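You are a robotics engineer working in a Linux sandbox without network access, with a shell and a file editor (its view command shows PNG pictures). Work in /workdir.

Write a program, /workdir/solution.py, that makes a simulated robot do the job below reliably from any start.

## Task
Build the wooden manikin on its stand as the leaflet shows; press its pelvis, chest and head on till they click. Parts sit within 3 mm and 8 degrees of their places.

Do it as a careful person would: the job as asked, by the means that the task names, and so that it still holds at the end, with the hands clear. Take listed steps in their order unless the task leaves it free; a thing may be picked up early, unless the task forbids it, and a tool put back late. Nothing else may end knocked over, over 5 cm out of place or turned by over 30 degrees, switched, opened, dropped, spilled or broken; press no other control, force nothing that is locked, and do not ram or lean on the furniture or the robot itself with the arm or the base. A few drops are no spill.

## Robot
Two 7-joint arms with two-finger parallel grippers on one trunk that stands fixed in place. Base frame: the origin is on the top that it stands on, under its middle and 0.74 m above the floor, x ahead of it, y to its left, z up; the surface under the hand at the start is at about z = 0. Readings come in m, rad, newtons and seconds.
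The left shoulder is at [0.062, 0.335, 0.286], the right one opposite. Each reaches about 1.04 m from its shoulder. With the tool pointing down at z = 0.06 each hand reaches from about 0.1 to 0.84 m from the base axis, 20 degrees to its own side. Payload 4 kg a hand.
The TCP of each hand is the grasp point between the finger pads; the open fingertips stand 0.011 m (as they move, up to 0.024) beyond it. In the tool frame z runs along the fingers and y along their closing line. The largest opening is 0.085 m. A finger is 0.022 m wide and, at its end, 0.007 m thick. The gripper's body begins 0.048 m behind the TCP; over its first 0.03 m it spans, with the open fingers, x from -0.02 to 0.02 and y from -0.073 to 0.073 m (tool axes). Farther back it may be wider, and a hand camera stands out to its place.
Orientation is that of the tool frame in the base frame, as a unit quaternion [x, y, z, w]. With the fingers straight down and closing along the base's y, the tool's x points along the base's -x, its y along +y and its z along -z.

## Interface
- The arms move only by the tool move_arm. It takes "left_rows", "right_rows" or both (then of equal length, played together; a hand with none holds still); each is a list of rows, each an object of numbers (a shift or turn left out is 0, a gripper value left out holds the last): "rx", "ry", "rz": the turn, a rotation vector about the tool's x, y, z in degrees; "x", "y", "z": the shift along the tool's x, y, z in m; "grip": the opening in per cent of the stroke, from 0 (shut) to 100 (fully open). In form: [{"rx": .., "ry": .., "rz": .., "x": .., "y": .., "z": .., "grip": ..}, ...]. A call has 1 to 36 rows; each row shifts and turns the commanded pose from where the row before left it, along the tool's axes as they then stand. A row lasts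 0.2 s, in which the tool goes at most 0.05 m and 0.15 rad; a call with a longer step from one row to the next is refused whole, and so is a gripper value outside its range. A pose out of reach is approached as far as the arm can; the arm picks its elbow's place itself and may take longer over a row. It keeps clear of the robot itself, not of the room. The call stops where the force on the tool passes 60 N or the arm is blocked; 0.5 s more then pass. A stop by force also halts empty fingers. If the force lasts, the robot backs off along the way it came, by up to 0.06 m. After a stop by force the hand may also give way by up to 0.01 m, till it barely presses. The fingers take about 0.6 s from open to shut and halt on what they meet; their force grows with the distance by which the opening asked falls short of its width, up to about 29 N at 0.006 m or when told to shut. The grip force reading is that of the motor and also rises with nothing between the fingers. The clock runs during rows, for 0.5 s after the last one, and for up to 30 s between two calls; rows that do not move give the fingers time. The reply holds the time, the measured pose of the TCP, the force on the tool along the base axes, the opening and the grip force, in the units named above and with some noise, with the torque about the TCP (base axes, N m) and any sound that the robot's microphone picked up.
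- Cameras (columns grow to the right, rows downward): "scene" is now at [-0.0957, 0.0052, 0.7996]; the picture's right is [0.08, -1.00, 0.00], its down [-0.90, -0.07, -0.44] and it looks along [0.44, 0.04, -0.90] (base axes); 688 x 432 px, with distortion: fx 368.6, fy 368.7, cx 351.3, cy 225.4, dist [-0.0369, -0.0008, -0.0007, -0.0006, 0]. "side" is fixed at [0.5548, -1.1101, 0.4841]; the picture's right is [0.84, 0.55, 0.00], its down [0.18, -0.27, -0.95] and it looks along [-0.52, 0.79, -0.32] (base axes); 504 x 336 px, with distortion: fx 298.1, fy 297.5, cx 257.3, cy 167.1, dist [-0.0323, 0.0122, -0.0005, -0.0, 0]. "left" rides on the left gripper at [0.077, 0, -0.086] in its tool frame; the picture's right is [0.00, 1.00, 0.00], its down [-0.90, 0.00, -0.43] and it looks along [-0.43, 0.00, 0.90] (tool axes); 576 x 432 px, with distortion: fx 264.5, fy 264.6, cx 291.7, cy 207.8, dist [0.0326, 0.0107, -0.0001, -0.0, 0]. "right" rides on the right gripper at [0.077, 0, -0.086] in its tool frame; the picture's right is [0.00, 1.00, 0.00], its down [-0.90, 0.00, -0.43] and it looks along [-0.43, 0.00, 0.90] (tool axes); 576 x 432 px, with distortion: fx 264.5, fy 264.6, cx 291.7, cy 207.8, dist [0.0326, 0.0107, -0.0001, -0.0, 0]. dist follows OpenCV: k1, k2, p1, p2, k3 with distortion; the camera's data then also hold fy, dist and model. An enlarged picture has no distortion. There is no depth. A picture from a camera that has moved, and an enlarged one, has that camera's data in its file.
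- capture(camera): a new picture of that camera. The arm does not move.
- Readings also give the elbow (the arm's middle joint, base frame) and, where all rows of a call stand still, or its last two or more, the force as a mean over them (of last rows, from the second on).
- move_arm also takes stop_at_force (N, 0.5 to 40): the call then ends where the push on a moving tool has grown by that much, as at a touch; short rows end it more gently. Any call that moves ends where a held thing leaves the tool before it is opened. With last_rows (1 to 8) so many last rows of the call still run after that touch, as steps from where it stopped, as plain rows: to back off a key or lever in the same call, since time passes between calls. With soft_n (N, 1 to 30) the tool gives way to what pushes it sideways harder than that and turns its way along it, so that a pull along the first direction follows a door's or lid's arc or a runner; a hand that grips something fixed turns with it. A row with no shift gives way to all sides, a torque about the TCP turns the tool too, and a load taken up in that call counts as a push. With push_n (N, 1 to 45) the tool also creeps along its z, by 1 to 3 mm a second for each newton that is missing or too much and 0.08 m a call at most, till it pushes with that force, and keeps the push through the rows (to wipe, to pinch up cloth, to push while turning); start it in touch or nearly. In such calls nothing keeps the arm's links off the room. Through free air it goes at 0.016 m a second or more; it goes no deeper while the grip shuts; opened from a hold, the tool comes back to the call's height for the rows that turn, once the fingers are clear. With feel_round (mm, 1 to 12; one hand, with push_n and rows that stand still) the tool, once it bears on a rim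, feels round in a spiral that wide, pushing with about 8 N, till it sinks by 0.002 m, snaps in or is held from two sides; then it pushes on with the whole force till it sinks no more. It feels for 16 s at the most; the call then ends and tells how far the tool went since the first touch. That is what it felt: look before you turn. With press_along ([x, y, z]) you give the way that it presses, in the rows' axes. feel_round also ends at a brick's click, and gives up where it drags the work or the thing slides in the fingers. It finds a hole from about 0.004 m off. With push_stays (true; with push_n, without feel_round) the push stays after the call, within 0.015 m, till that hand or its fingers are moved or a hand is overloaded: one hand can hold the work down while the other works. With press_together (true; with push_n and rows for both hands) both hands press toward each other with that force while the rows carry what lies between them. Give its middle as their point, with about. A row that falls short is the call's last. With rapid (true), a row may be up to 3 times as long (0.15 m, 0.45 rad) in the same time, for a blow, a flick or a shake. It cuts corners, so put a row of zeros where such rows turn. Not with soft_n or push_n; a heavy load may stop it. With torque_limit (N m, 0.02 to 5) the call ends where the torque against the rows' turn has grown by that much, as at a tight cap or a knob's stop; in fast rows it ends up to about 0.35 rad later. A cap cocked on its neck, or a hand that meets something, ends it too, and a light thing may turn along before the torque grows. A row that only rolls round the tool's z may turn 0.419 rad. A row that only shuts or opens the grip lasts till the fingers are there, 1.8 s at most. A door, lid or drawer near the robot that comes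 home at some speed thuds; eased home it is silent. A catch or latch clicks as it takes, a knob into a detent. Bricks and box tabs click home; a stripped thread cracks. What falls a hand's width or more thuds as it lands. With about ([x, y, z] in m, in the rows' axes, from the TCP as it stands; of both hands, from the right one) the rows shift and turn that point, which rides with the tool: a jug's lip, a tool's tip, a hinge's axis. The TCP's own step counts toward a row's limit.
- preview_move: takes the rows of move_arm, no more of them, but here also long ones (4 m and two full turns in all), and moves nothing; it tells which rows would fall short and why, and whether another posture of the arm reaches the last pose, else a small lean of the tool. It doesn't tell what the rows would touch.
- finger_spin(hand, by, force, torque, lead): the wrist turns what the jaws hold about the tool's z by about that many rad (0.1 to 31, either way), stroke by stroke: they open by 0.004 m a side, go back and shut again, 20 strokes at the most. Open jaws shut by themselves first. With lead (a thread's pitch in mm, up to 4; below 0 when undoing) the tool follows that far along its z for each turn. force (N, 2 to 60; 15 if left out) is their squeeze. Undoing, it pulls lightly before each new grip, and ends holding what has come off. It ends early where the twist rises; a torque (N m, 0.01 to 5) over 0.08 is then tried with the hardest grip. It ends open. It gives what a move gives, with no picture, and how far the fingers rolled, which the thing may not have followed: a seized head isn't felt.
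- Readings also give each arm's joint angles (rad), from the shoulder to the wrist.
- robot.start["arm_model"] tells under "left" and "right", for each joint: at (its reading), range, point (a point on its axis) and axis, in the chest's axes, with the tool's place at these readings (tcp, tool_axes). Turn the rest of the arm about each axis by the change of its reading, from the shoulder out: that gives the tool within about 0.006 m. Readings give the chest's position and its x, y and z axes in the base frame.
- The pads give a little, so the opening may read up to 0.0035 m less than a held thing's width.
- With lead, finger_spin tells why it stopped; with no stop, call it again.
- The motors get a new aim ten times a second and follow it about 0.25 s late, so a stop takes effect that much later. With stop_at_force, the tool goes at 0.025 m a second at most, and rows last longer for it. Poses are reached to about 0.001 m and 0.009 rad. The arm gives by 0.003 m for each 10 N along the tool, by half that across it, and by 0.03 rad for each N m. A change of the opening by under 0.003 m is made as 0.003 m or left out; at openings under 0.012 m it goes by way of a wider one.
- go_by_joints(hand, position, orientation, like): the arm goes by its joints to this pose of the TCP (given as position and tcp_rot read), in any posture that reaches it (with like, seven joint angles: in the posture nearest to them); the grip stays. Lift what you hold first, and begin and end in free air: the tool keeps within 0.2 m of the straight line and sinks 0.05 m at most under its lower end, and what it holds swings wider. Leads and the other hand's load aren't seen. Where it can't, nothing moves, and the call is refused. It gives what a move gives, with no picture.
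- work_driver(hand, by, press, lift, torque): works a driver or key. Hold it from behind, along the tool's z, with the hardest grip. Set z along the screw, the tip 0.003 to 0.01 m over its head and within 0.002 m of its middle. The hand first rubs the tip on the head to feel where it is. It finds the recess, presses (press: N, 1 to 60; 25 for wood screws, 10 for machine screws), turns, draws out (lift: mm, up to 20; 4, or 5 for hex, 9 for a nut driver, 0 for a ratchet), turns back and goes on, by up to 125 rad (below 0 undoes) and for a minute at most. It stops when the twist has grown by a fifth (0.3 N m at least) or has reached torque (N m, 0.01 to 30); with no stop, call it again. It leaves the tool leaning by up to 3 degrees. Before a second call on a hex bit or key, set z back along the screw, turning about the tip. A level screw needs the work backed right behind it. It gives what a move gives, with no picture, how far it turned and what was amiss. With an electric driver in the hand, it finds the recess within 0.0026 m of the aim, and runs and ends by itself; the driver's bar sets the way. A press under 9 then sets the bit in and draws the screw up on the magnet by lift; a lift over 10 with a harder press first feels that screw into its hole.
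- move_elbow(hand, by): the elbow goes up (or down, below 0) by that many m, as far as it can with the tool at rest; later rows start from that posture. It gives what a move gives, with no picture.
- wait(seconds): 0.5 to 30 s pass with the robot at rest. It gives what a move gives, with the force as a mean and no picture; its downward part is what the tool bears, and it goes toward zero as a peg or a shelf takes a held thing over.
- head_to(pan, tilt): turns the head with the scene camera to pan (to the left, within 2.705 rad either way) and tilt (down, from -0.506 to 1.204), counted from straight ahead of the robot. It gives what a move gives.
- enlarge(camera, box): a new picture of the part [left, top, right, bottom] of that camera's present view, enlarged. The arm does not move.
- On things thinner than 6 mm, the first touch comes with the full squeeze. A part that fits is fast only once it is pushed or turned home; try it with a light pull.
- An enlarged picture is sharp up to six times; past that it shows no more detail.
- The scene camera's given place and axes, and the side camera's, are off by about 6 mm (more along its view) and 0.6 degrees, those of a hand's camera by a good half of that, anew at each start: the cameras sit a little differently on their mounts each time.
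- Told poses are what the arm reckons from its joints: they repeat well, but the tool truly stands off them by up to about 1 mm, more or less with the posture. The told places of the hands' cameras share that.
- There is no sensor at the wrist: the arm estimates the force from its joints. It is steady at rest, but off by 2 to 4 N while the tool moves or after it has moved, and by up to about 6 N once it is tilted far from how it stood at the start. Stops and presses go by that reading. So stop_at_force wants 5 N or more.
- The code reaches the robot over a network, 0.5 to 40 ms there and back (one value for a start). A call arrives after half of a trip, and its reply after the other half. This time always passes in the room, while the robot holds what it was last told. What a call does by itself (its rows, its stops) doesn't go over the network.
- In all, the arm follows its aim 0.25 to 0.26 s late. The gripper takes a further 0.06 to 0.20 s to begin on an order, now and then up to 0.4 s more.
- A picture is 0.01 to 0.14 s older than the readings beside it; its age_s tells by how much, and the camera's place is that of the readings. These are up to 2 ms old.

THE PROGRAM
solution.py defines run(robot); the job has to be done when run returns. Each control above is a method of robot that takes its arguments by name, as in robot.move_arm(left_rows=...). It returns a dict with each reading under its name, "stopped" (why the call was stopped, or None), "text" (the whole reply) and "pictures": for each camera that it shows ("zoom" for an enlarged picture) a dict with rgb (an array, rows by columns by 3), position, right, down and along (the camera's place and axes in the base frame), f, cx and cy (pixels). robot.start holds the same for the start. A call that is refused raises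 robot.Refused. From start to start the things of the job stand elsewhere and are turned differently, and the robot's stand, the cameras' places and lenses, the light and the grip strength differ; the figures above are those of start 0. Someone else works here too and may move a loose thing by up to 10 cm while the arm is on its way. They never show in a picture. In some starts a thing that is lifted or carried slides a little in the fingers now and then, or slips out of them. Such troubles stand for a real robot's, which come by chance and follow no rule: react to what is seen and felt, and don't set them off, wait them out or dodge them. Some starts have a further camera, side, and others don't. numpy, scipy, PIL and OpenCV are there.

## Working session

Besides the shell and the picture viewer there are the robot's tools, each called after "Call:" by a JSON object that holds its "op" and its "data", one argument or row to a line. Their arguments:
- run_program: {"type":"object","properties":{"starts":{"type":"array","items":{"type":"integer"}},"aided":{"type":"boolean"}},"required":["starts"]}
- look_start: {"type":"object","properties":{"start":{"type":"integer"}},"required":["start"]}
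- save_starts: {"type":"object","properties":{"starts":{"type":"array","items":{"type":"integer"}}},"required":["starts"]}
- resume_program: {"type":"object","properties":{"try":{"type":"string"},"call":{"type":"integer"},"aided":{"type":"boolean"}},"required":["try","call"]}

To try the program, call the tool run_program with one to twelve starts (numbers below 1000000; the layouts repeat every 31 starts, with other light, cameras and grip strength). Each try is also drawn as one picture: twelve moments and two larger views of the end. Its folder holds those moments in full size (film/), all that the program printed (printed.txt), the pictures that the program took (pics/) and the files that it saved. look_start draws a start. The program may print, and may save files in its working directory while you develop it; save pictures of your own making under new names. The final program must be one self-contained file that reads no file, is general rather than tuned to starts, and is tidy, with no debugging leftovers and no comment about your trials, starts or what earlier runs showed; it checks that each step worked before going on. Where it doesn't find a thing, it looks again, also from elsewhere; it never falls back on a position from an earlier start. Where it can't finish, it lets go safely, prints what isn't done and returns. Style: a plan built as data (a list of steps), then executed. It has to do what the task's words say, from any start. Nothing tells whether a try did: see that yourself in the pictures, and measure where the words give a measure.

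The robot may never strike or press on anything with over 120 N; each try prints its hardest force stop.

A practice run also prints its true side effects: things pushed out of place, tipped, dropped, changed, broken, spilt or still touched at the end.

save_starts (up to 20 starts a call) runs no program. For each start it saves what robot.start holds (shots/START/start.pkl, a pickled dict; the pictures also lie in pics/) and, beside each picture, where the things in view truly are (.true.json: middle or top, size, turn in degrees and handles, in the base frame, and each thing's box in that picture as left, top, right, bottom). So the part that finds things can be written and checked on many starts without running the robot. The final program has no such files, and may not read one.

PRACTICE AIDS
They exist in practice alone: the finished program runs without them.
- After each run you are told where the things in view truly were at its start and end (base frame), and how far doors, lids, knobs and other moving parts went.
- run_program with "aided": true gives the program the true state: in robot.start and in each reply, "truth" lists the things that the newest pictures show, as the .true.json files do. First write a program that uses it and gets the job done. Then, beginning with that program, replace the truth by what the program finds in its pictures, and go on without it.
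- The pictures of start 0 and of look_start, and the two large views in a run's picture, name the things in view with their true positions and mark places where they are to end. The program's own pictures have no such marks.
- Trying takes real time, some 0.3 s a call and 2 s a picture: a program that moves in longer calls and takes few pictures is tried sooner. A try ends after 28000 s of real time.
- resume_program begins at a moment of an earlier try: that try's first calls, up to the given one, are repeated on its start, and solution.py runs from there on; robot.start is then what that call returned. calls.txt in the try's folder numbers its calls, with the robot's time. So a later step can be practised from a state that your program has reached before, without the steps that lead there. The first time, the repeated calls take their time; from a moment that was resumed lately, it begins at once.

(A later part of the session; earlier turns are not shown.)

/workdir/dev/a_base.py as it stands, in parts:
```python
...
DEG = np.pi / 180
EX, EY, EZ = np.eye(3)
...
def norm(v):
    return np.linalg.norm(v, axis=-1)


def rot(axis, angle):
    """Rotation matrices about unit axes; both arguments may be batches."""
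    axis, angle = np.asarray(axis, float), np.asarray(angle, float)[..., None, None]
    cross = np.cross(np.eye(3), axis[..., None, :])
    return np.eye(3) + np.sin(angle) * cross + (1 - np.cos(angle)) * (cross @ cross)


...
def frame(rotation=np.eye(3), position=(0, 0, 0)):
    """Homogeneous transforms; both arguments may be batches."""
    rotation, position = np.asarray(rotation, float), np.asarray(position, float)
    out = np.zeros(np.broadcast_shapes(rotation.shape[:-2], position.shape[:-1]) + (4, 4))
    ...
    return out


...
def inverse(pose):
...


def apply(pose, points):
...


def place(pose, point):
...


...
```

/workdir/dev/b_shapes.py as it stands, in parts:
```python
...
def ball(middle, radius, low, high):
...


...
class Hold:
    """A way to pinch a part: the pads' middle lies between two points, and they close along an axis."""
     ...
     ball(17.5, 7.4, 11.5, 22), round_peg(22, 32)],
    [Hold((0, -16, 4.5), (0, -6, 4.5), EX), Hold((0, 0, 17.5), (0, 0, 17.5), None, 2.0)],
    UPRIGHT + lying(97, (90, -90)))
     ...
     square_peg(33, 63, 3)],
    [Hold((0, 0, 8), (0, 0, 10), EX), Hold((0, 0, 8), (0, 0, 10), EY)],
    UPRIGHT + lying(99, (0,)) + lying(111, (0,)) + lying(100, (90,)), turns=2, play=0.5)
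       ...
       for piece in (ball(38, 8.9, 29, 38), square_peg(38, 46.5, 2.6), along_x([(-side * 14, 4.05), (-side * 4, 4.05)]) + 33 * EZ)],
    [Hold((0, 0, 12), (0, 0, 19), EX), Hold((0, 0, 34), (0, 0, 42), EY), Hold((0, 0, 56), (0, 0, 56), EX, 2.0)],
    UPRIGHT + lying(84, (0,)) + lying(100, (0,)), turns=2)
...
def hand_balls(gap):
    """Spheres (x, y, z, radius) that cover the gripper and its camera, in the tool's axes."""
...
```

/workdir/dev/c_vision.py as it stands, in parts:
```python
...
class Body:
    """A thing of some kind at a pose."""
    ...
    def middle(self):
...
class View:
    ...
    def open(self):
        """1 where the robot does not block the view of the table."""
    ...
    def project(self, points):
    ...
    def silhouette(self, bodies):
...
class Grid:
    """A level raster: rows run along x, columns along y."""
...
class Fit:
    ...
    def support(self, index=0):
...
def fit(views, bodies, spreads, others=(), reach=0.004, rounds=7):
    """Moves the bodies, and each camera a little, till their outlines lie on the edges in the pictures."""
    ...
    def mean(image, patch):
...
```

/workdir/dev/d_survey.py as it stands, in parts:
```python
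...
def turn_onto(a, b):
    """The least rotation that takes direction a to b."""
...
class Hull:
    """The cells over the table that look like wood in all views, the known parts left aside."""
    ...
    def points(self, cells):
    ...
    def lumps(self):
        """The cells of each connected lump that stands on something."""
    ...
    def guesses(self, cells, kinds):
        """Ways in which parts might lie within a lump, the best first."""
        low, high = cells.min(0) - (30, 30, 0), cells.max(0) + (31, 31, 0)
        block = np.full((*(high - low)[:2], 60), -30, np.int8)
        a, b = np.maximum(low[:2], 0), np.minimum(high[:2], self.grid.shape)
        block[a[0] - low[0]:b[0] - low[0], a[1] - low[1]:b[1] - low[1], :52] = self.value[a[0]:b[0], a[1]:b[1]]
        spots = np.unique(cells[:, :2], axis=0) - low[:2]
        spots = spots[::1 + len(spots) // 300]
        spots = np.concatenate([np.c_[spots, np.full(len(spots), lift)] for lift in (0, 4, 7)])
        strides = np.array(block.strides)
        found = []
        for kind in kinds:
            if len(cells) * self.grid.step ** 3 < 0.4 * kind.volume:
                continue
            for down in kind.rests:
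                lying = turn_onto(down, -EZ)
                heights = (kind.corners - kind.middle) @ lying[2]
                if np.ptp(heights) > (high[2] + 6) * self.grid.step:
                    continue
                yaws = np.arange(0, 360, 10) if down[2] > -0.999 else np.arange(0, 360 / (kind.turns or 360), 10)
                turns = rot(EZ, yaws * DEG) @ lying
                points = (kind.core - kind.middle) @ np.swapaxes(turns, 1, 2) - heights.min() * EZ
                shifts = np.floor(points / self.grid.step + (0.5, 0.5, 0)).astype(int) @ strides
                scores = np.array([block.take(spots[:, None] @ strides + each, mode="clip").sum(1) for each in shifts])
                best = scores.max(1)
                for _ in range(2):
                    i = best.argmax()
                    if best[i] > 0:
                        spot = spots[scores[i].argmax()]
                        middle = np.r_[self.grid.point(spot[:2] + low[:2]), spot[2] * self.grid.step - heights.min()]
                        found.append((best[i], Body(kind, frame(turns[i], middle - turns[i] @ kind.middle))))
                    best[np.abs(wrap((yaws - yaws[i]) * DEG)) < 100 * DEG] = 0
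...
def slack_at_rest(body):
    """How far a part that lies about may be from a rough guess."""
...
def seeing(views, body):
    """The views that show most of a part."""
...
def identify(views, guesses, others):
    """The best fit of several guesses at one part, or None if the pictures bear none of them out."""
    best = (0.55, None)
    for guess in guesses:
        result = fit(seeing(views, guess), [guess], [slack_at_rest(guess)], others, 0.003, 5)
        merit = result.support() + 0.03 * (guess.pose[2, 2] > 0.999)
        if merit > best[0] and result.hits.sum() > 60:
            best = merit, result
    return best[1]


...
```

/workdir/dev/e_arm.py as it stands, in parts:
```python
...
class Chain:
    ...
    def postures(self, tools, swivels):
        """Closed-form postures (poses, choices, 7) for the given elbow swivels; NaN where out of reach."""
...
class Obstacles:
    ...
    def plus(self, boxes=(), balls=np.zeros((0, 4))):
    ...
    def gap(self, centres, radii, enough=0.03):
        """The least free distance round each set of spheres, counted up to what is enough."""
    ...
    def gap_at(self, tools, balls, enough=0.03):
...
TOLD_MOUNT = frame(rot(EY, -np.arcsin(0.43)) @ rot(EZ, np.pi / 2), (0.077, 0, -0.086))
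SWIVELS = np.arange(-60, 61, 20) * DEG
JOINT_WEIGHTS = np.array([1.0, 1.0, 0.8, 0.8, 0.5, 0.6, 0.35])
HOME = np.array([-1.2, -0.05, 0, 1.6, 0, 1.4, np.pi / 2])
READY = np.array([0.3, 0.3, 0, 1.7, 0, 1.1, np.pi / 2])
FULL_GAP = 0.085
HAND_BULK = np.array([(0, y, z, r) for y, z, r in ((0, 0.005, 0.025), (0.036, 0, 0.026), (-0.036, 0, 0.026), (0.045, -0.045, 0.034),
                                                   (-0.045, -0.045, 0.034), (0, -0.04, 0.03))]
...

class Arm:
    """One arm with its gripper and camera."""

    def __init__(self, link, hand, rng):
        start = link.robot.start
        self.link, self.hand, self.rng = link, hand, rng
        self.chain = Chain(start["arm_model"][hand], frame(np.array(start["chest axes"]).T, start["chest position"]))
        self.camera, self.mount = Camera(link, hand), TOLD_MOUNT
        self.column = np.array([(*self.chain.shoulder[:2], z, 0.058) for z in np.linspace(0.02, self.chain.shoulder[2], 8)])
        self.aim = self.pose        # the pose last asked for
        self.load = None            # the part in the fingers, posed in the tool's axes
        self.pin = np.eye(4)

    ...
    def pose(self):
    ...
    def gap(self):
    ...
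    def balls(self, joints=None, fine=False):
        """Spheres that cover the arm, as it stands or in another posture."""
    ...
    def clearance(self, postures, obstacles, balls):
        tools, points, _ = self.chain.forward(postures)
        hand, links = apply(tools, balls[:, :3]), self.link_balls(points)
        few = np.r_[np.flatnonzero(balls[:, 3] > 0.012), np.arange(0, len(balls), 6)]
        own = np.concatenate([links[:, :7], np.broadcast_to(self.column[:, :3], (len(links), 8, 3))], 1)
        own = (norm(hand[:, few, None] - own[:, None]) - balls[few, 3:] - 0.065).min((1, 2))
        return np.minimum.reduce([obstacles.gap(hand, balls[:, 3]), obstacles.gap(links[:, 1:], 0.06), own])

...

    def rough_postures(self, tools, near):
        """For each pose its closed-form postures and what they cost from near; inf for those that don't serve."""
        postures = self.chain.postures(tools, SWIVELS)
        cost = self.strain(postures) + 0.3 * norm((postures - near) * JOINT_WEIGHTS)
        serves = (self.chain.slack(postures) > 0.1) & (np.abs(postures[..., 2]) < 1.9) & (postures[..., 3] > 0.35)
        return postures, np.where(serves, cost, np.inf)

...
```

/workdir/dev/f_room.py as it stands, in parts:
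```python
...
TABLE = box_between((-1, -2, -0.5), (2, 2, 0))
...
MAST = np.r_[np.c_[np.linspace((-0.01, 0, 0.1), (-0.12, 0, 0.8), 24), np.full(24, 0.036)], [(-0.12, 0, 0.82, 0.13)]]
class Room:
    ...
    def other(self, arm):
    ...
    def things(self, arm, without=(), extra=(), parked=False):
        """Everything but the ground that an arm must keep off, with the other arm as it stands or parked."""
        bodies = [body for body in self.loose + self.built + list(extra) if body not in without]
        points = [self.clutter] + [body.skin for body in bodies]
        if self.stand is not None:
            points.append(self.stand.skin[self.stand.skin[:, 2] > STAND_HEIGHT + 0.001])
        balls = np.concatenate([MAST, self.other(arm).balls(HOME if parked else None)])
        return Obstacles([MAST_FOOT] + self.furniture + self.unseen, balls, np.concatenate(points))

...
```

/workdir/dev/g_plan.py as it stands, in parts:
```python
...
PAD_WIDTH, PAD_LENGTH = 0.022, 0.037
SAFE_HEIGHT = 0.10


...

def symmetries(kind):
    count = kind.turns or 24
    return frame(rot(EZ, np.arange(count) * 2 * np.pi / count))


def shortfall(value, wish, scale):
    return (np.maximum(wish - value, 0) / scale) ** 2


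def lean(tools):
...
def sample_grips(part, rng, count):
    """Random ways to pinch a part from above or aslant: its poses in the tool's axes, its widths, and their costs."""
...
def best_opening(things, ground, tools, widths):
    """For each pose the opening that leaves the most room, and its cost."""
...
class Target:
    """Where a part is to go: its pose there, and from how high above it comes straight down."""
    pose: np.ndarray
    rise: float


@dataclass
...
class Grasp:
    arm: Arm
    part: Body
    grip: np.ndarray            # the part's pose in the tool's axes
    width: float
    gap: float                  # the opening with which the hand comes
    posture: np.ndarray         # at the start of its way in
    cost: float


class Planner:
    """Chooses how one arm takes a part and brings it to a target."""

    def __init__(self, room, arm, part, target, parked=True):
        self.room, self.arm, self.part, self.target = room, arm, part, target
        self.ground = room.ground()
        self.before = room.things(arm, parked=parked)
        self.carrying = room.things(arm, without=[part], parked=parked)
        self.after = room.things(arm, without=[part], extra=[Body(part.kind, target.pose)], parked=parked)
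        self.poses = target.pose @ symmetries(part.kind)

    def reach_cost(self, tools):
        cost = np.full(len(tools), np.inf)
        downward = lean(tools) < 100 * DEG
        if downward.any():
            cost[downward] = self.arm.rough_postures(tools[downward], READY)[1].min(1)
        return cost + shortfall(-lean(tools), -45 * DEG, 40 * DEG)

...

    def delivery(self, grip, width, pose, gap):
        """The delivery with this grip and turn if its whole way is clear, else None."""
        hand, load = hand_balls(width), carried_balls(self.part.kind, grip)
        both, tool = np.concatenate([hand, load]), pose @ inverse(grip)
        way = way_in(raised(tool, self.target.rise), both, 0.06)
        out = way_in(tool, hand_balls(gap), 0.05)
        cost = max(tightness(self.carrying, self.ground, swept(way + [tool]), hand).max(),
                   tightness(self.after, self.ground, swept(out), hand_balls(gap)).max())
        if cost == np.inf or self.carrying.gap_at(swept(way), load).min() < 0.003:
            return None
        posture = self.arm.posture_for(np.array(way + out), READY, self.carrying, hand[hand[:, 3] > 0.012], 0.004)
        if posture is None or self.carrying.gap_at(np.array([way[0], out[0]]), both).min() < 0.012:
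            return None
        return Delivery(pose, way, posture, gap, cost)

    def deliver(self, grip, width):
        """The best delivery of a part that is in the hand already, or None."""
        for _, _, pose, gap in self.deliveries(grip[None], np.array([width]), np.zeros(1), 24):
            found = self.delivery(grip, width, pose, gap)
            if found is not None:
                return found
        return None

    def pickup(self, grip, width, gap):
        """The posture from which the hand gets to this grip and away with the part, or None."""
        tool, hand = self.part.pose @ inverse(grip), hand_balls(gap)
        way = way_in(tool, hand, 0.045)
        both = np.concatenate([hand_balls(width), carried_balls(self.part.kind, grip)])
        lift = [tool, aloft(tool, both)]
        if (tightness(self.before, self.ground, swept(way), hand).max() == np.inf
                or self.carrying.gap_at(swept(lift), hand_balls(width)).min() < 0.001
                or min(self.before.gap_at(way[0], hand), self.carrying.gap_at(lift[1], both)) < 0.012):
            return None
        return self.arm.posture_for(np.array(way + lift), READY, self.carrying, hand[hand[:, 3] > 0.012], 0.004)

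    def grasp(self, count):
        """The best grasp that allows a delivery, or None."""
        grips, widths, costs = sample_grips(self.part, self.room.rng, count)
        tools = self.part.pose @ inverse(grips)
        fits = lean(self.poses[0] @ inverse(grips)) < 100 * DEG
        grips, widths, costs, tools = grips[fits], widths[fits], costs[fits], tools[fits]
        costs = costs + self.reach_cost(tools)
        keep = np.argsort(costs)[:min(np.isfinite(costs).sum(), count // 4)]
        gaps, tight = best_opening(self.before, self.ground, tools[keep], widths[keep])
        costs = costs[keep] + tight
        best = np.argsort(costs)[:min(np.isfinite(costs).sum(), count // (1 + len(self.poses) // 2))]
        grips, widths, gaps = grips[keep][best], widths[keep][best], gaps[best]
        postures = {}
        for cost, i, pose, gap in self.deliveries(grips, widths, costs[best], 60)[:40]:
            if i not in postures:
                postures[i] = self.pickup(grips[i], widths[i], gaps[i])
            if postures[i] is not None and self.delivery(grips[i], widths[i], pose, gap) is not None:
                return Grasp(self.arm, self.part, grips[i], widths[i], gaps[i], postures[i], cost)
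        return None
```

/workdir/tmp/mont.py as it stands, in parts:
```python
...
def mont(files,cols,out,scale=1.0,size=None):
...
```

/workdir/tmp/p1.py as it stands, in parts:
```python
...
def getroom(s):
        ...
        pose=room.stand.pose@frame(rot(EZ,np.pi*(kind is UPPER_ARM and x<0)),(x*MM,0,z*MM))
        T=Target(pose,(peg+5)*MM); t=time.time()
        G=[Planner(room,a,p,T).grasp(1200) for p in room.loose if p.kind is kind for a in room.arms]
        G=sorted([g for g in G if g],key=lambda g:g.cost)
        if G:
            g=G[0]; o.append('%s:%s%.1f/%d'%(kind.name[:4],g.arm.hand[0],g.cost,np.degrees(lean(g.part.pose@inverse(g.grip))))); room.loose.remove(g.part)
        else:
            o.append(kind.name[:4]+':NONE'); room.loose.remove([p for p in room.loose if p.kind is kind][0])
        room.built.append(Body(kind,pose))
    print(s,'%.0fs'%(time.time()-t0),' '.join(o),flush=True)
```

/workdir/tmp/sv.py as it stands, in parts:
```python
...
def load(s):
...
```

```bash
cd /workdir/dev; python - <<'E'
s=open('b_shapes.py').read()
s=s.replace("[Hold((0, -16, 4.5), (0, -6, 4.5), EX), Hold((0, 0, 17.5), (0, 0, 17.5), None, 2.0)]",
"[Hold((0, -16, 5), (0, -6, 5), EX), Hold((0, 0, 27), (0, 0, 29))]")
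s=s.replace("[Hold((0, 0, 8), (0, 0, 10), EX), Hold((0, 0, 8), (0, 0, 10), EY)]",
"[Hold((0, 0, 8), (0, 0, 10), axis) for axis in (EX, EY)] + [Hold((0, 0, 42), (0, 0, 54), axis, 1.0) for axis in (EX, EY)]")
s=s.replace("Hold((0, 0, 56), (0, 0, 56), EX, 2.0)]","Hold((0, 0, 65), (0, 0, 67), None, 3.0)]")
s=s.replace("[Hold((0, 0, 12), (0, 0, 19), EX), Hold((0, 0, 34)","[Hold((0, 0, 10), (0, 0, 20), EX), Hold((0, 0, 34)")
open('b_shapes.py','w').write(s)

s=open('g_plan.py').read()
a=s.index("def symmetries("); b=s.index("def shortfall(")
s=s[:a]+'''def symmetries(kind):
    count = kind.turns or 36
    return frame(rot(EZ, np.arange(count) * 2 * np.pi / count))


'''+s[b:]
a=s.index("    def reach_cost("); b=s.index("    def delivery(")
s=s[:a]+'''    def rough_cost(self, tools, things):
        """How awkward the poses are for the arm; inf where they are out of reach or the hand's body has no room."""
        cost = np.full(len(tools), np.inf)
        stretch = norm(place(tools, -self.arm.chain.wrist * EZ) - self.arm.chain.shoulder)
        maybe = np.flatnonzero((lean(tools) < 100 * DEG) & (stretch > 0.27) & (stretch < 0.73))
        if len(maybe):
            maybe = maybe[things.plus([TABLE]).gap_at(tools[maybe], HAND_BODY, 0.005) > 0.004]
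        if len(maybe):
            cost[maybe] = self.arm.rough_postures(tools[maybe], READY, SWIVELS[::2])[1].min(1)
        return cost + shortfall(-lean(tools), -45 * DEG, 40 * DEG)

'''+s[b:]
a=s.index("    def deliver(self"); b=s.index("    def pickup(")
s=s[:a]+'''    def deliver(self, grip, width):
        """The best delivery of a part that is in the hand already, or None."""
        tools = self.poses @ inverse(grip)
        gaps, costs = best_opening(self.after, self.ground, tools, np.full(len(tools), width))
        costs += self.rough_cost(tools, self.after)
        for i in np.argsort(costs)[:np.isfinite(costs).sum()]:
            found = self.delivery(grip, width, self.poses[i], gaps[i])
            if found is not None:
                return found
        return None

'''+s[b:]
a=s.index("    def grasp(self")
s=s[:a]+'''    def grasp(self, count, limit=np.inf):
        """The best of so many random grasps that allows a delivery and costs less than the limit, or None."""
        grips, widths, costs = sample_grips(self.part, self.room.rng, count)
        picks = self.part.pose @ inverse(grips)
        costs += self.rough_cost(picks, self.before)
        which = np.repeat(np.flatnonzero(costs < limit), min(len(self.poses), 3))
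        poses = self.poses[(np.arange(len(which)) * 13) % len(self.poses)]
        seats = poses @ inverse(grips[which])
        costs = costs[which] + self.rough_cost(seats, self.after)
        order, best = np.argsort(costs), None
        for batch in (order[first:first + 80] for first in range(0, len(order), 80)):
            batch = batch[costs[batch] < limit]
            gaps, more = best_opening(self.before, self.ground, picks[which[batch]], widths[which[batch]])
            total = costs[batch] + more
            batch, gaps, total = batch[total < limit], gaps[total < limit], total[total < limit]
            releases, more = best_opening(self.after, self.ground, seats[batch], widths[which[batch]])
            total += more
            for j in np.argsort(total)[:min(np.sum(total < limit), 8)]:
                i = which[batch[j]]
                posture = self.pickup(grips[i], widths[i], gaps[j])
                if posture is not None and self.delivery(grips[i], widths[i], poses[batch[j]], releases[j]) is not None:
                    best, limit = Grasp(self.arm, self.part, grips[i], widths[i], gaps[j], posture, total[j]), total[j] - 0.2
                    break
        return best
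'''
s=s.replace("SAFE_HEIGHT = 0.10\n","SAFE_HEIGHT = 0.10\n")
s=s.replace("hand[hand[:, 3] > 0.012]","HAND_BODY")
open('g_plan.py','w').write(s)
s=open('e_arm.py').read()
a=s.index("HAND_BULK ="); b=s.index("class Arm:")
s=s[:a]+'''HAND_BODY = np.array([ball for ball in hand_balls(FULL_GAP) if ball[3] > 0.012])
HAND_BULK = np.r_[HAND_BODY, [(0, 0, 0.005, 0.025), (0, 0, -0.04, 0.03)],
                  [(0, side * y, z, radius) for side in (1, -1) for y, z, radius in ((0.036, 0, 0.026), (0.045, -0.045, 0.034))]]


'''+s[b:]
s=s.replace("def rough_postures(self, tools, near):","def rough_postures(self, tools, near, swivels=SWIVELS):").replace("self.chain.postures(tools, SWIVELS)","self.chain.postures(tools, swivels)")
s=s.replace("SWIVELS = np.arange(-60, 61, 20) * DEG","SWIVELS = np.arange(-60, 61, 15) * DEG")
open('e_arm.py','w').write(s)
s=open('../tmp/p1.py').read()
s=s.replace('''        G=[Planner(room,a,p,T).grasp(1200) for p in room.loose if p.kind is kind for a in room.arms]
        G=sorted([g for g in G if g],key=lambda g:g.cost)
''','''        G=[]; PL=[Planner(room,a,p,T) for p in room.loose if p.kind is kind for a in room.arms]
        for n in (600,3000):
            for P in PL:
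                g=P.grasp(n,G[0].cost-0.2 if G else 14)
                if g: G=[g]
            if G and G[0].cost<2.5: break
''').replace("np.degrees(lean(g.part.pose@inverse(g.grip)))))","np.degrees(lean(g.part.pose@inverse(g.grip))))+('p' if g.width<0.008 else ''))")
open('../tmp/p1.py','w').write(s)
E
cd ../tmp; python p1.py 1 2 3 4 5 6 7 > a.txt & python p1.py 8 9 10 11 12 13 14 > b.txt; wait; cat a.txt b.txt
```

```text
1 4s foot:l2.4/23p foot:l3.2/20p shin:r0.8/13 shin:r1.0/19 thig:l0.8/21 thig:r0.7/10 pelv:l3.3/52 wais:l0.5/0 ches:l1.6/21 head:l1.2/4 uppe:l0.8/4 uppe:l1.8/3 fore:l0.6/18 fore:l0.7/8
2 3s foot:NONE foot:NONE shin:l0.8/30 shin:NONE thig:l0.9/18 thig:r0.7/8 pelv:r1.2/46 wais:r0.8/2 ches:r1.6/19 head:r1.2/5 uppe:l4.3/13 uppe:l4.4/64 fore:l0.7/15 fore:l0.6/12
3 3s foot:l3.8/40p foot:l2.1/30p shin:r1.1/35 shin:l1.0/11 thig:r1.0/35 thig:l1.3/20 pelv:l3.8/3 wais:l1.4/13 ches:NONE head:l1.3/40 uppe:l1.3/3 uppe:l3.3/18 fore:l0.6/30 fore:l0.6/31
8 3s foot:r3.3/28p foot:l2.4/29p shin:r0.8/23 shin:l0.8/30 thig:r0.9/27 thig:l1.0/26 pelv:NONE wais:l1.1/9 ches:l2.6/31 head:l1.6/13 uppe:l1.3/13 uppe:l1.5/2 fore:l0.6/22 fore:l0.6/25
9 4s foot:l1.8/22p foot:l4.2/27p shin:l0.6/29 shin:r0.9/22 thig:l0.6/12 thig:r0.9/7 pelv:l4.2/73p wais:l0.6/0 ches:l1.6/21 head:l0.7/46 uppe:r1.6/3 uppe:r2.8/16 fore:l0.5/6 fore:l0.5/3
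10 4s foot:r3.6/37p foot:l4.2/27p shin:r0.9/26 shin:l0.8/37 thig:l1.5/9 thig:l3.7/39 pelv:NONE wais:l1.3/17 ches:NONE head:l1.1/31 uppe:l1.6/14 uppe:l2.0/3 fore:l0.7/26 fore:l0.6/32
11 3s foot:r3.1/26p foot:r2.2/21p shin:l0.8/24 shin:l1.0/27 thig:l0.8/44 thig:l0.8/10 pelv:NONE wais:r0.7/0 ches:l2.3/28 head:l0.9/14 uppe:r1.2/3 uppe:NONE fore:l0.7/6 fore:l0.6/3
12 3s foot:r3.3/27p foot:l2.7/30p shin:r0.9/19 shin:l0.8/30 thig:l0.8/32 thig:l1.8/18 pelv:NONE wais:l2.4/41 ches:l6.3/66p head:l1.2/38 uppe:l1.1/5 uppe:l1.1/2 fore:l0.6/22 fore:l0.7/24
13 3s foot:r3.9/26p foot:r2.1/21p shin:l0.8/11 shin:r0.6/27 thig:l0.5/6 thig:l0.5/9 pelv:NONE wais:r1.2/12 ches:r6.3/66p head:l0.7/48 uppe:l0.9/5 uppe:NONE fore:l0.7/6 fore:l0.6/3
14 3s foot:l4.2/40p foot:l3.2/29p shin:r1.1/35 shin:l0.8/26 thig:l1.1/10 thig:l1.5/41 pelv:l1.2/44 wais:l1.2/21 ches:l3.3/22 head:l1.4/22 uppe:l1.6/6 uppe:l4.2/17 fore:l0.5/40 fore:l0.8/24Traceback (most recent call last):
  File "/workdir/tmp/p1.py", line 34, in <module>
    o.append(kind.name[:4]+':NONE'); room.loose.remove([p for p in room.loose if p.kind is kind][0])
                                                       ~~~~~~~~~~~~~~~~~~~~~~~~~~~~~~~~~~~~~~~~~^^^
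IndexError: list index out of range
```

```bash
cd /workdir/tmp; cat > h4.py <<'E'
from sv import *
from d_survey import *
V,stand=load(4); y=stand.pose[1,3]
g=Grid((0.04, y - 0.47), (0.52, y + 0.42), 0.002)
H=Hull(V,g,[]); L=H.lumps(); c=L[0]; print(len(c),H.points(c).mean(0))
G=H.guesses(c,KINDS)
ims=[]
for sc,b in G[:5]:
    r=fit(seeing(V,b),[b],[slack_at_rest(b)],[],0.003,5); print(sc,b.kind.name,b.middle,b.pose[:3,2],r.support(),r.counts.T,r.hits.T)
b=G[0][1]
for v in seeing(V,b):
    im=v.rgb[...,::-1].copy(); cs=cv2.findContours(v.silhouette([b]),cv2.RETR_EXTERNAL,cv2.CHAIN_APPROX_NONE)[0]; cv2.drawContours(im,cs,-1,(255,0,255),1)
    p=v.project(b.middle[None])[0].astype(int); ims.append(np.pad(im,((80,80),(80,80),(0,0)))[p[1]:p[1]+160,p[0]:p[0]+160])
mont(ims,4,'o.png',2)
E
python h4.py
```

```text
15125 [0.437 0.169 0.021]
2007 chest [0.432 0.17  0.017] [-0.935 -0.34   0.105] 0.26837806301050177 [[118. 100.  93. 100. 137. 138. 132.  39.]] [[38. 37. 43. 39. 28. 19.  9. 17.]]
1808 pelvis [0.446 0.152 0.013] [ 0.338 -0.928 -0.156] 0.20320855614973263 [[107.  74.  64.  70.  97.  81.  68.]] [[17. 25. 20. 23. 16.  6.  7.]]
1780 pelvis [0.448 0.176 0.014] [ 0.809  0.467 -0.358] 0.13970588235294118 [[ 94.  60.  65.  65. 110.  83.  67.]] [[ 6. 10. 14. 14. 13. 15.  4.]]
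1751 pelvis [0.426 0.186 0.013] [-0.635  0.757 -0.156] 0.20532915360501566 [[ 95.  77.  78.  77. 109. 108.  94.]] [[23. 25. 18. 18. 16. 13. 18.]]
1733 pelvis [0.436 0.168 0.032] [0. 0. 1.] 0.1147227533460803 [[83. 68. 64. 64. 85. 77. 60. 22.]] [[ 4. 14.  8.  9.  2.  8.  7.  8.]]
```

View /workdir/tmp/o.png

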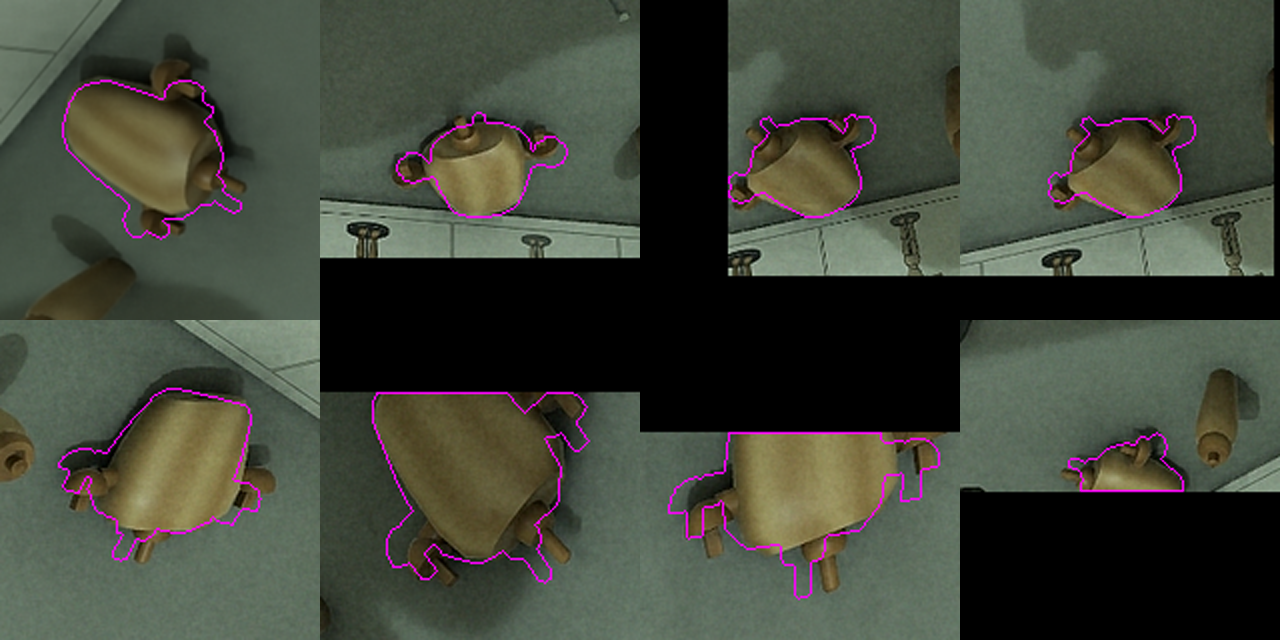

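```bash
cd /workdir/dev; python - <<'E'
s=open('d_survey.py').read()
s=s.replace("spots = spots[::1 + len(spots) // 300]","spots = spots[::1 + len(spots) // 2000]")
s=s.replace("[slack_at_rest(guess)], others, 0.003, 5)","[slack_at_rest(guess)], others, 0.004, 6)")
s=s.replace("scores = np.array([block.take(spots[:, None] @ strides + each, mode=\"clip\").sum(1) for each in shifts])","scores = np.array([block.take(starts + each[:, None], mode=\"clip\").sum(0, np.int16) for each in shifts])")
s=s.replace("        strides = np.array(block.strides)\n","        strides = np.array(block.strides)\n        starts = spots @ strides\n")
open('d_survey.py','w').write(s)
E
cd ../tmp; rm room4.pkl; python h4.py | head -2; python p1.py 4 5 6 7; cat > p3.py <<'E'
from p1 import *
ims=[]
for s in map(int,sys.argv[1:]):
    room=getroom(s); y0=room.stand.pose[1,3]
    im=np.zeros((560,940,3),np.uint8)
    def px(p): p=np.atleast_2d(p); return np.c_[470-(p[:,1]-y0)*1e3,540-p[:,0]*1e3].astype(np.int32)
    for pose,half in room.boards+[MAST_FOOT]: cv2.fillConvexPoly(im,px(apply(pose,np.array([[1,1,0],[1,-1,0],[-1,-1,0],[-1,1,0]])*half)),(60,90,60))
    pose,half=room.unseen[0]; cv2.polylines(im,[px(apply(pose,np.array([[-1,1,-1],[-1,-1,-1]])*half))],False,(255,255,255),2)
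    for a in room.arms: cv2.circle(im,tuple(px(a.chain.shoulder)[0].tolist()),58,(128,128,128),-1)
    for P,c in [(room.clutter,(0,0,255)),(room.stand.skin,(90,90,90))]+[(b.skin,(80,170,230)) for b in room.loose]:
        for q in px(P): cv2.circle(im,tuple(q.tolist()),1,c,-1)
    cv2.putText(im,str(s),(10,40),0,1.3,(255,255,255),2); ims.append(im)
mont(ims,2,'o.png',0.9)
E
python p3.py 2 3 8 10 11 12
```

```text
15125 [0.437 0.169 0.021]
2802 chest [0.432 0.166 0.017] [-0.861 -0.497  0.105] 0.9374217772215269 [[127. 101.  85.  95. 133. 129. 129.]] [[121.  94.  83.  91. 118. 122. 120.]]
4 4s foot:l2.3/23p foot:r2.3/21p shin:l0.7/24 shin:r0.9/27 thig:l0.5/12 thig:r0.8/8 pelv:l1.2/47 wais:l1.0/23 ches:l4.4/34 head:r0.9/33 uppe:l1.1/23 uppe:r1.6/14 fore:l0.6/9 fore:l0.5/1
5 5s foot:l2.1/23p foot:r2.2/21p shin:l0.6/22 shin:r1.2/36 thig:l0.6/38 thig:l0.7/10 pelv:NONE wais:r0.7/0 ches:NONE head:r3.4/14 uppe:r3.0/32 uppe:NONE fore:l0.6/14 fore:l0.6/26
6 3s foot:l2.0/23p foot:l6.1/42p shin:l0.7/50 shin:r0.9/25 thig:l0.6/34 thig:r0.7/11 pelv:l1.1/47 wais:l0.5/1 ches:l3.4/34 head:r1.8/9 uppe:l1.4/4 uppe:r2.0/10 fore:l0.6/13 fore:l0.5/1
7 4s foot:l1.5/22p foot:r1.9/21p shin:l0.7/41 shin:r0.8/28 thig:l0.8/9 thig:r0.9/19 pelv:NONE wais:l0.8/16 ches:NONE head:l0.8/19 uppe:l2.1/5 uppe:l6.7/54 fore:l0.6/6 fore:l0.5/3
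```

View /workdir/tmp/o.png

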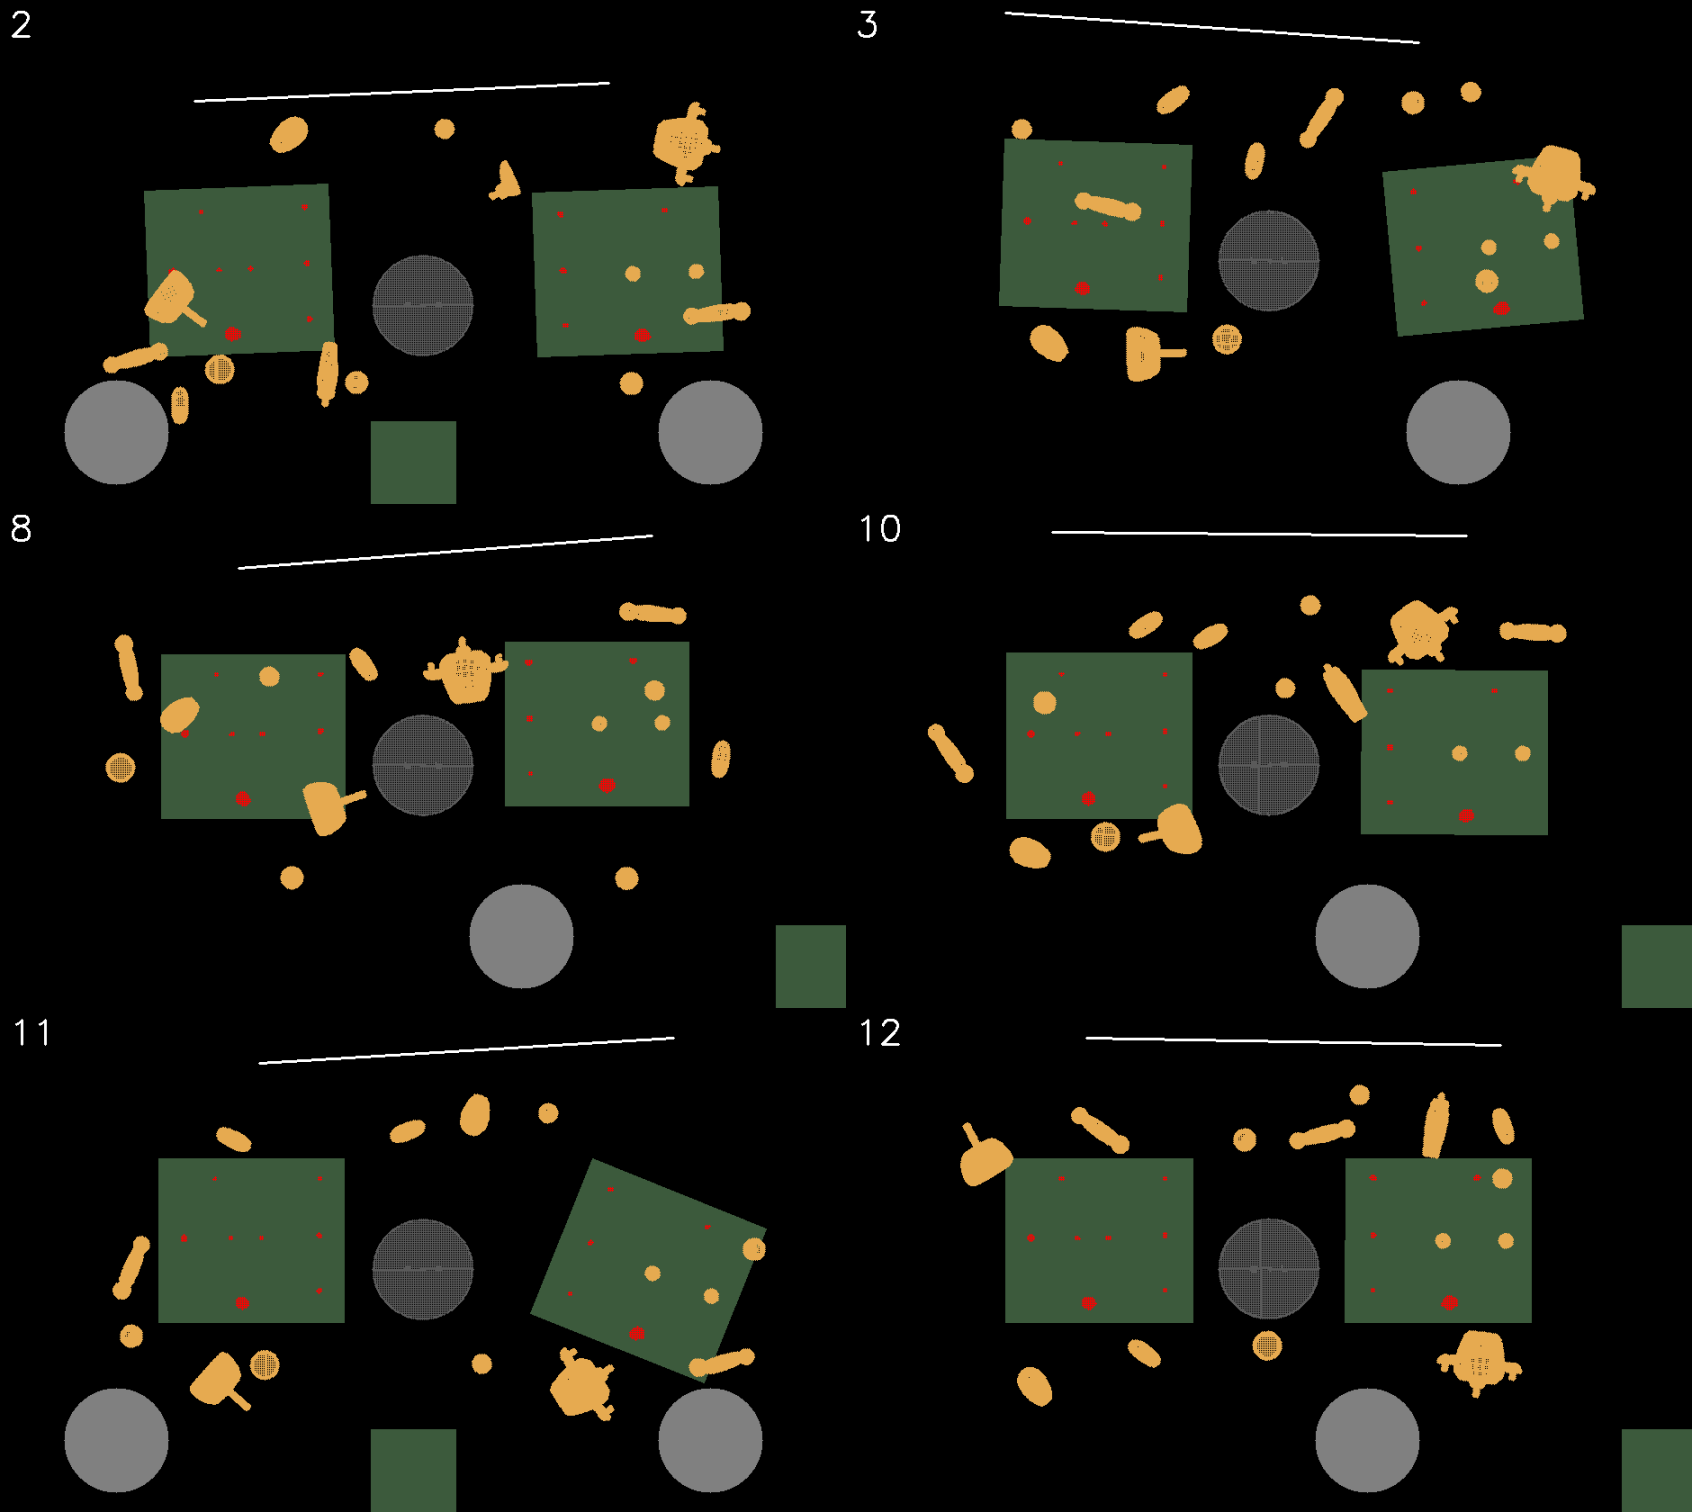

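```bash
cd /workdir/dev; python - <<'E'
s=open('e_arm.py').read()
s=s.replace("self.column = np.array([(*self.chain.shoulder[:2], z, 0.058) for z in np.linspace(0.02, self.chain.shoulder[2], 8)])",
"self.column = np.array([(*self.chain.shoulder[:2], z, 0.05 if z < 0.2 else 0.06) for z in np.linspace(0, self.chain.shoulder[2], 12)])")
s=s.replace('''        own = np.concatenate([links[:, :7], np.broadcast_to(self.column[:, :3], (len(links), 8, 3))], 1)
        own = (norm(hand[:, few, None] - own[:, None]) - balls[few, 3:] - 0.065).min((1, 2))
''','''        own = (norm(hand[:, few, None] - links[:, None, :7]) - balls[few, 3:] - 0.065).min((1, 2))
''')
s=s.replace("obstacles.gap(hand, balls[:, 3]), obstacles.gap(links[:, 1:], 0.06), own]","obstacles.gap(hand, balls[:, 3]), obstacles.gap(links[:, 4:], 0.06), own]")
open('e_arm.py','w').write(s)
s=open('f_room.py').read()
s=s.replace("balls = np.concatenate([MAST, self.other(arm).balls(HOME if parked else None)])","balls = np.concatenate([MAST, arm.column, self.other(arm).balls(HOME if parked else None)])")
open('f_room.py','w').write(s)
s=open('g_plan.py').read()
s=s.replace('''    posture: np.ndarray         # at the start of its way in
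    cost: float
''','''    posture: np.ndarray         # at the start of its way in
    target: Target
    cost: float
''').replace("gaps[j], posture, total[j]), total[j] - 0.2","gaps[j], posture, self.target, total[j]), total[j] - 0.2")
s=s.replace('''    pose: np.ndarray
    rise: float
''','''    pose: np.ndarray
    rise: float
    turns: np.ndarray           # those that leave it as good as it is
''').replace("self.poses = target.pose @ symmetries(part.kind)","self.poses = target.pose @ target.turns")
s=s.replace("self.before = room.things(arm, parked=parked)","self.before = room.things(arm, without=[part, instead_of], extra=[part], parked=parked)")
s=s.replace("without=[part], ","without=[part, instead_of], ").replace("def __init__(self, room, arm, part, target, parked=True):","def __init__(self, room, arm, part, target, instead_of=None, parked=True):")
s+='''

def best_grasp(room, parts, target, counts=(600, 3000), limit=12.0, instead_of=None):
    """The best way for either arm to bring one of the parts to the target, or None."""
    planners, best = [Planner(room, arm, part, target, instead_of) for part in parts for arm in room.arms], None
    for count in counts:
        for planner in planners:
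            best = planner.grasp(count, limit if best is None else best.cost - 0.2) or best
        if best is not None and best.cost < 2.5:
            break
    return best


def resting_places(room, part):
    """Random poses in which the part would rest on a free, level spot."""
    kind, things = part.kind, room.things(room.arms[0], without=[part], parked=True)
    centre = room.stand.pose[:2, 3]
    for _ in range(2000):
        spot = room.rng.uniform((0.14, centre[1] - 0.4), (0.45, centre[1] + 0.33))
        beyond = min([(np.abs(place(inverse(pose), (*spot, 0))[:2]) - half[:2]).max() for pose, half in room.boards], default=1)
        if abs(beyond) > kind.radius and norm(spot - centre) > 0.12:
            turn = rot(EZ, room.rng.uniform(0, 2 * np.pi)) @ turn_onto(kind.rests[room.rng.integers(2)], -EZ)
            height = BOARD_HEIGHT * (beyond < 0) - ((kind.corners - kind.middle) @ turn[2]).min()
            pose = frame(turn, np.r_[spot, height] - turn @ kind.middle)
            if things.gap_at(pose, kind.balls) > 0.015:
                yield Target(pose, 0.008, np.eye(4)[None] if turn[2, 2] < 0.999 else symmetries(kind))


def best_detour(room, part, target=None, limit=16.0):
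    """A grasp that sets the part down somewhere else: where the target, if there is one, is in good reach."""
    best, found = None, 0
    for tries, rest in zip(range(120), resting_places(room, part)):
        onward = 0.0
        if target is not None:
            second = best_grasp(room, [Body(part.kind, rest.pose)], target, (500,), 4.5, part)
            onward = np.inf if second is None else second.cost
        first = onward < limit and best_grasp(room, [part], rest, (1200,), limit - onward)
        if first:
            first.cost += onward
            best, limit, found = first, first.cost - 0.2, found + 1
        if best is not None and tries > 4 * best.cost:
            break
    return best
'''
open('g_plan.py','w').write(s)
s=open('../tmp/p1.py').read()
a=s.index("        T=Target("); b=s.index("        room.built.append")
s=s[:a]+'''        T=Target(pose,(peg+5)*MM,symmetries(kind)); t=time.time()
        parts=[p for p in room.loose if p.kind is kind]
        g=best_grasp(room,parts,T); tag=''
        if g is None or g.cost>7:
            for p in parts:
                d=best_detour(room,p,T,16 if g is None else g.cost-2+2*(tag=='*'))
                if d: g=d; tag='*'
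        if g:
            if tag or g.cost>4: o.append('%s%s:%s%.1f/%d'%(kind.name[:4],tag,g.arm.hand[0],g.cost,np.degrees(lean(g.part.pose@inverse(g.grip))))+('p' if g.width<0.008 else '')+('^' if tag and g.target.pose[2,2]>0.99 else ''))
            room.loose.remove(g.part)
        else:
            o.append(kind.name[:4]+':NONE'); room.loose.remove(parts[0])
'''+s[b:]
open('../tmp/p1.py','w').write(s)
E
cd ../tmp; python p1.py 1 2 3 4 5 6 7 > a.txt & python p1.py 8 9 10 11 12 13 14 > b.txt; wait; cat a.txt b.txt
```

```text
1 4s 
2 27s foot*:r5.4/28p^ shin*:l6.9/62^ uppe*:l4.5/13 uppe*:l6.2/35
3 6s ches*:l3.4/5
4 3s ches:l4.3/34
5 54s pelv*:l1.6/37 ches*:l2.7/6 head*:l3.4/12 uppe:r4.4/33 uppe*:l8.7/28
6 3s foot:l6.0/42p
7 7s pelv*:r1.9/13 ches*:r2.8/4 uppe:l4.7/43
8 5s pelv*:l2.4/23
9 4s foot*:r2.7/7p^
10 19s foot:l4.1/27p pelv*:l6.4/40
11 25s pelv*:r2.6/25 uppe:NONE
12 7s pelv*:l2.3/16 ches*:r3.0/3
13 26s pelv*:r4.4/29 ches:l5.6/62p uppe:NONE
14 3s foot:l4.1/40p uppe:l4.2/18
```

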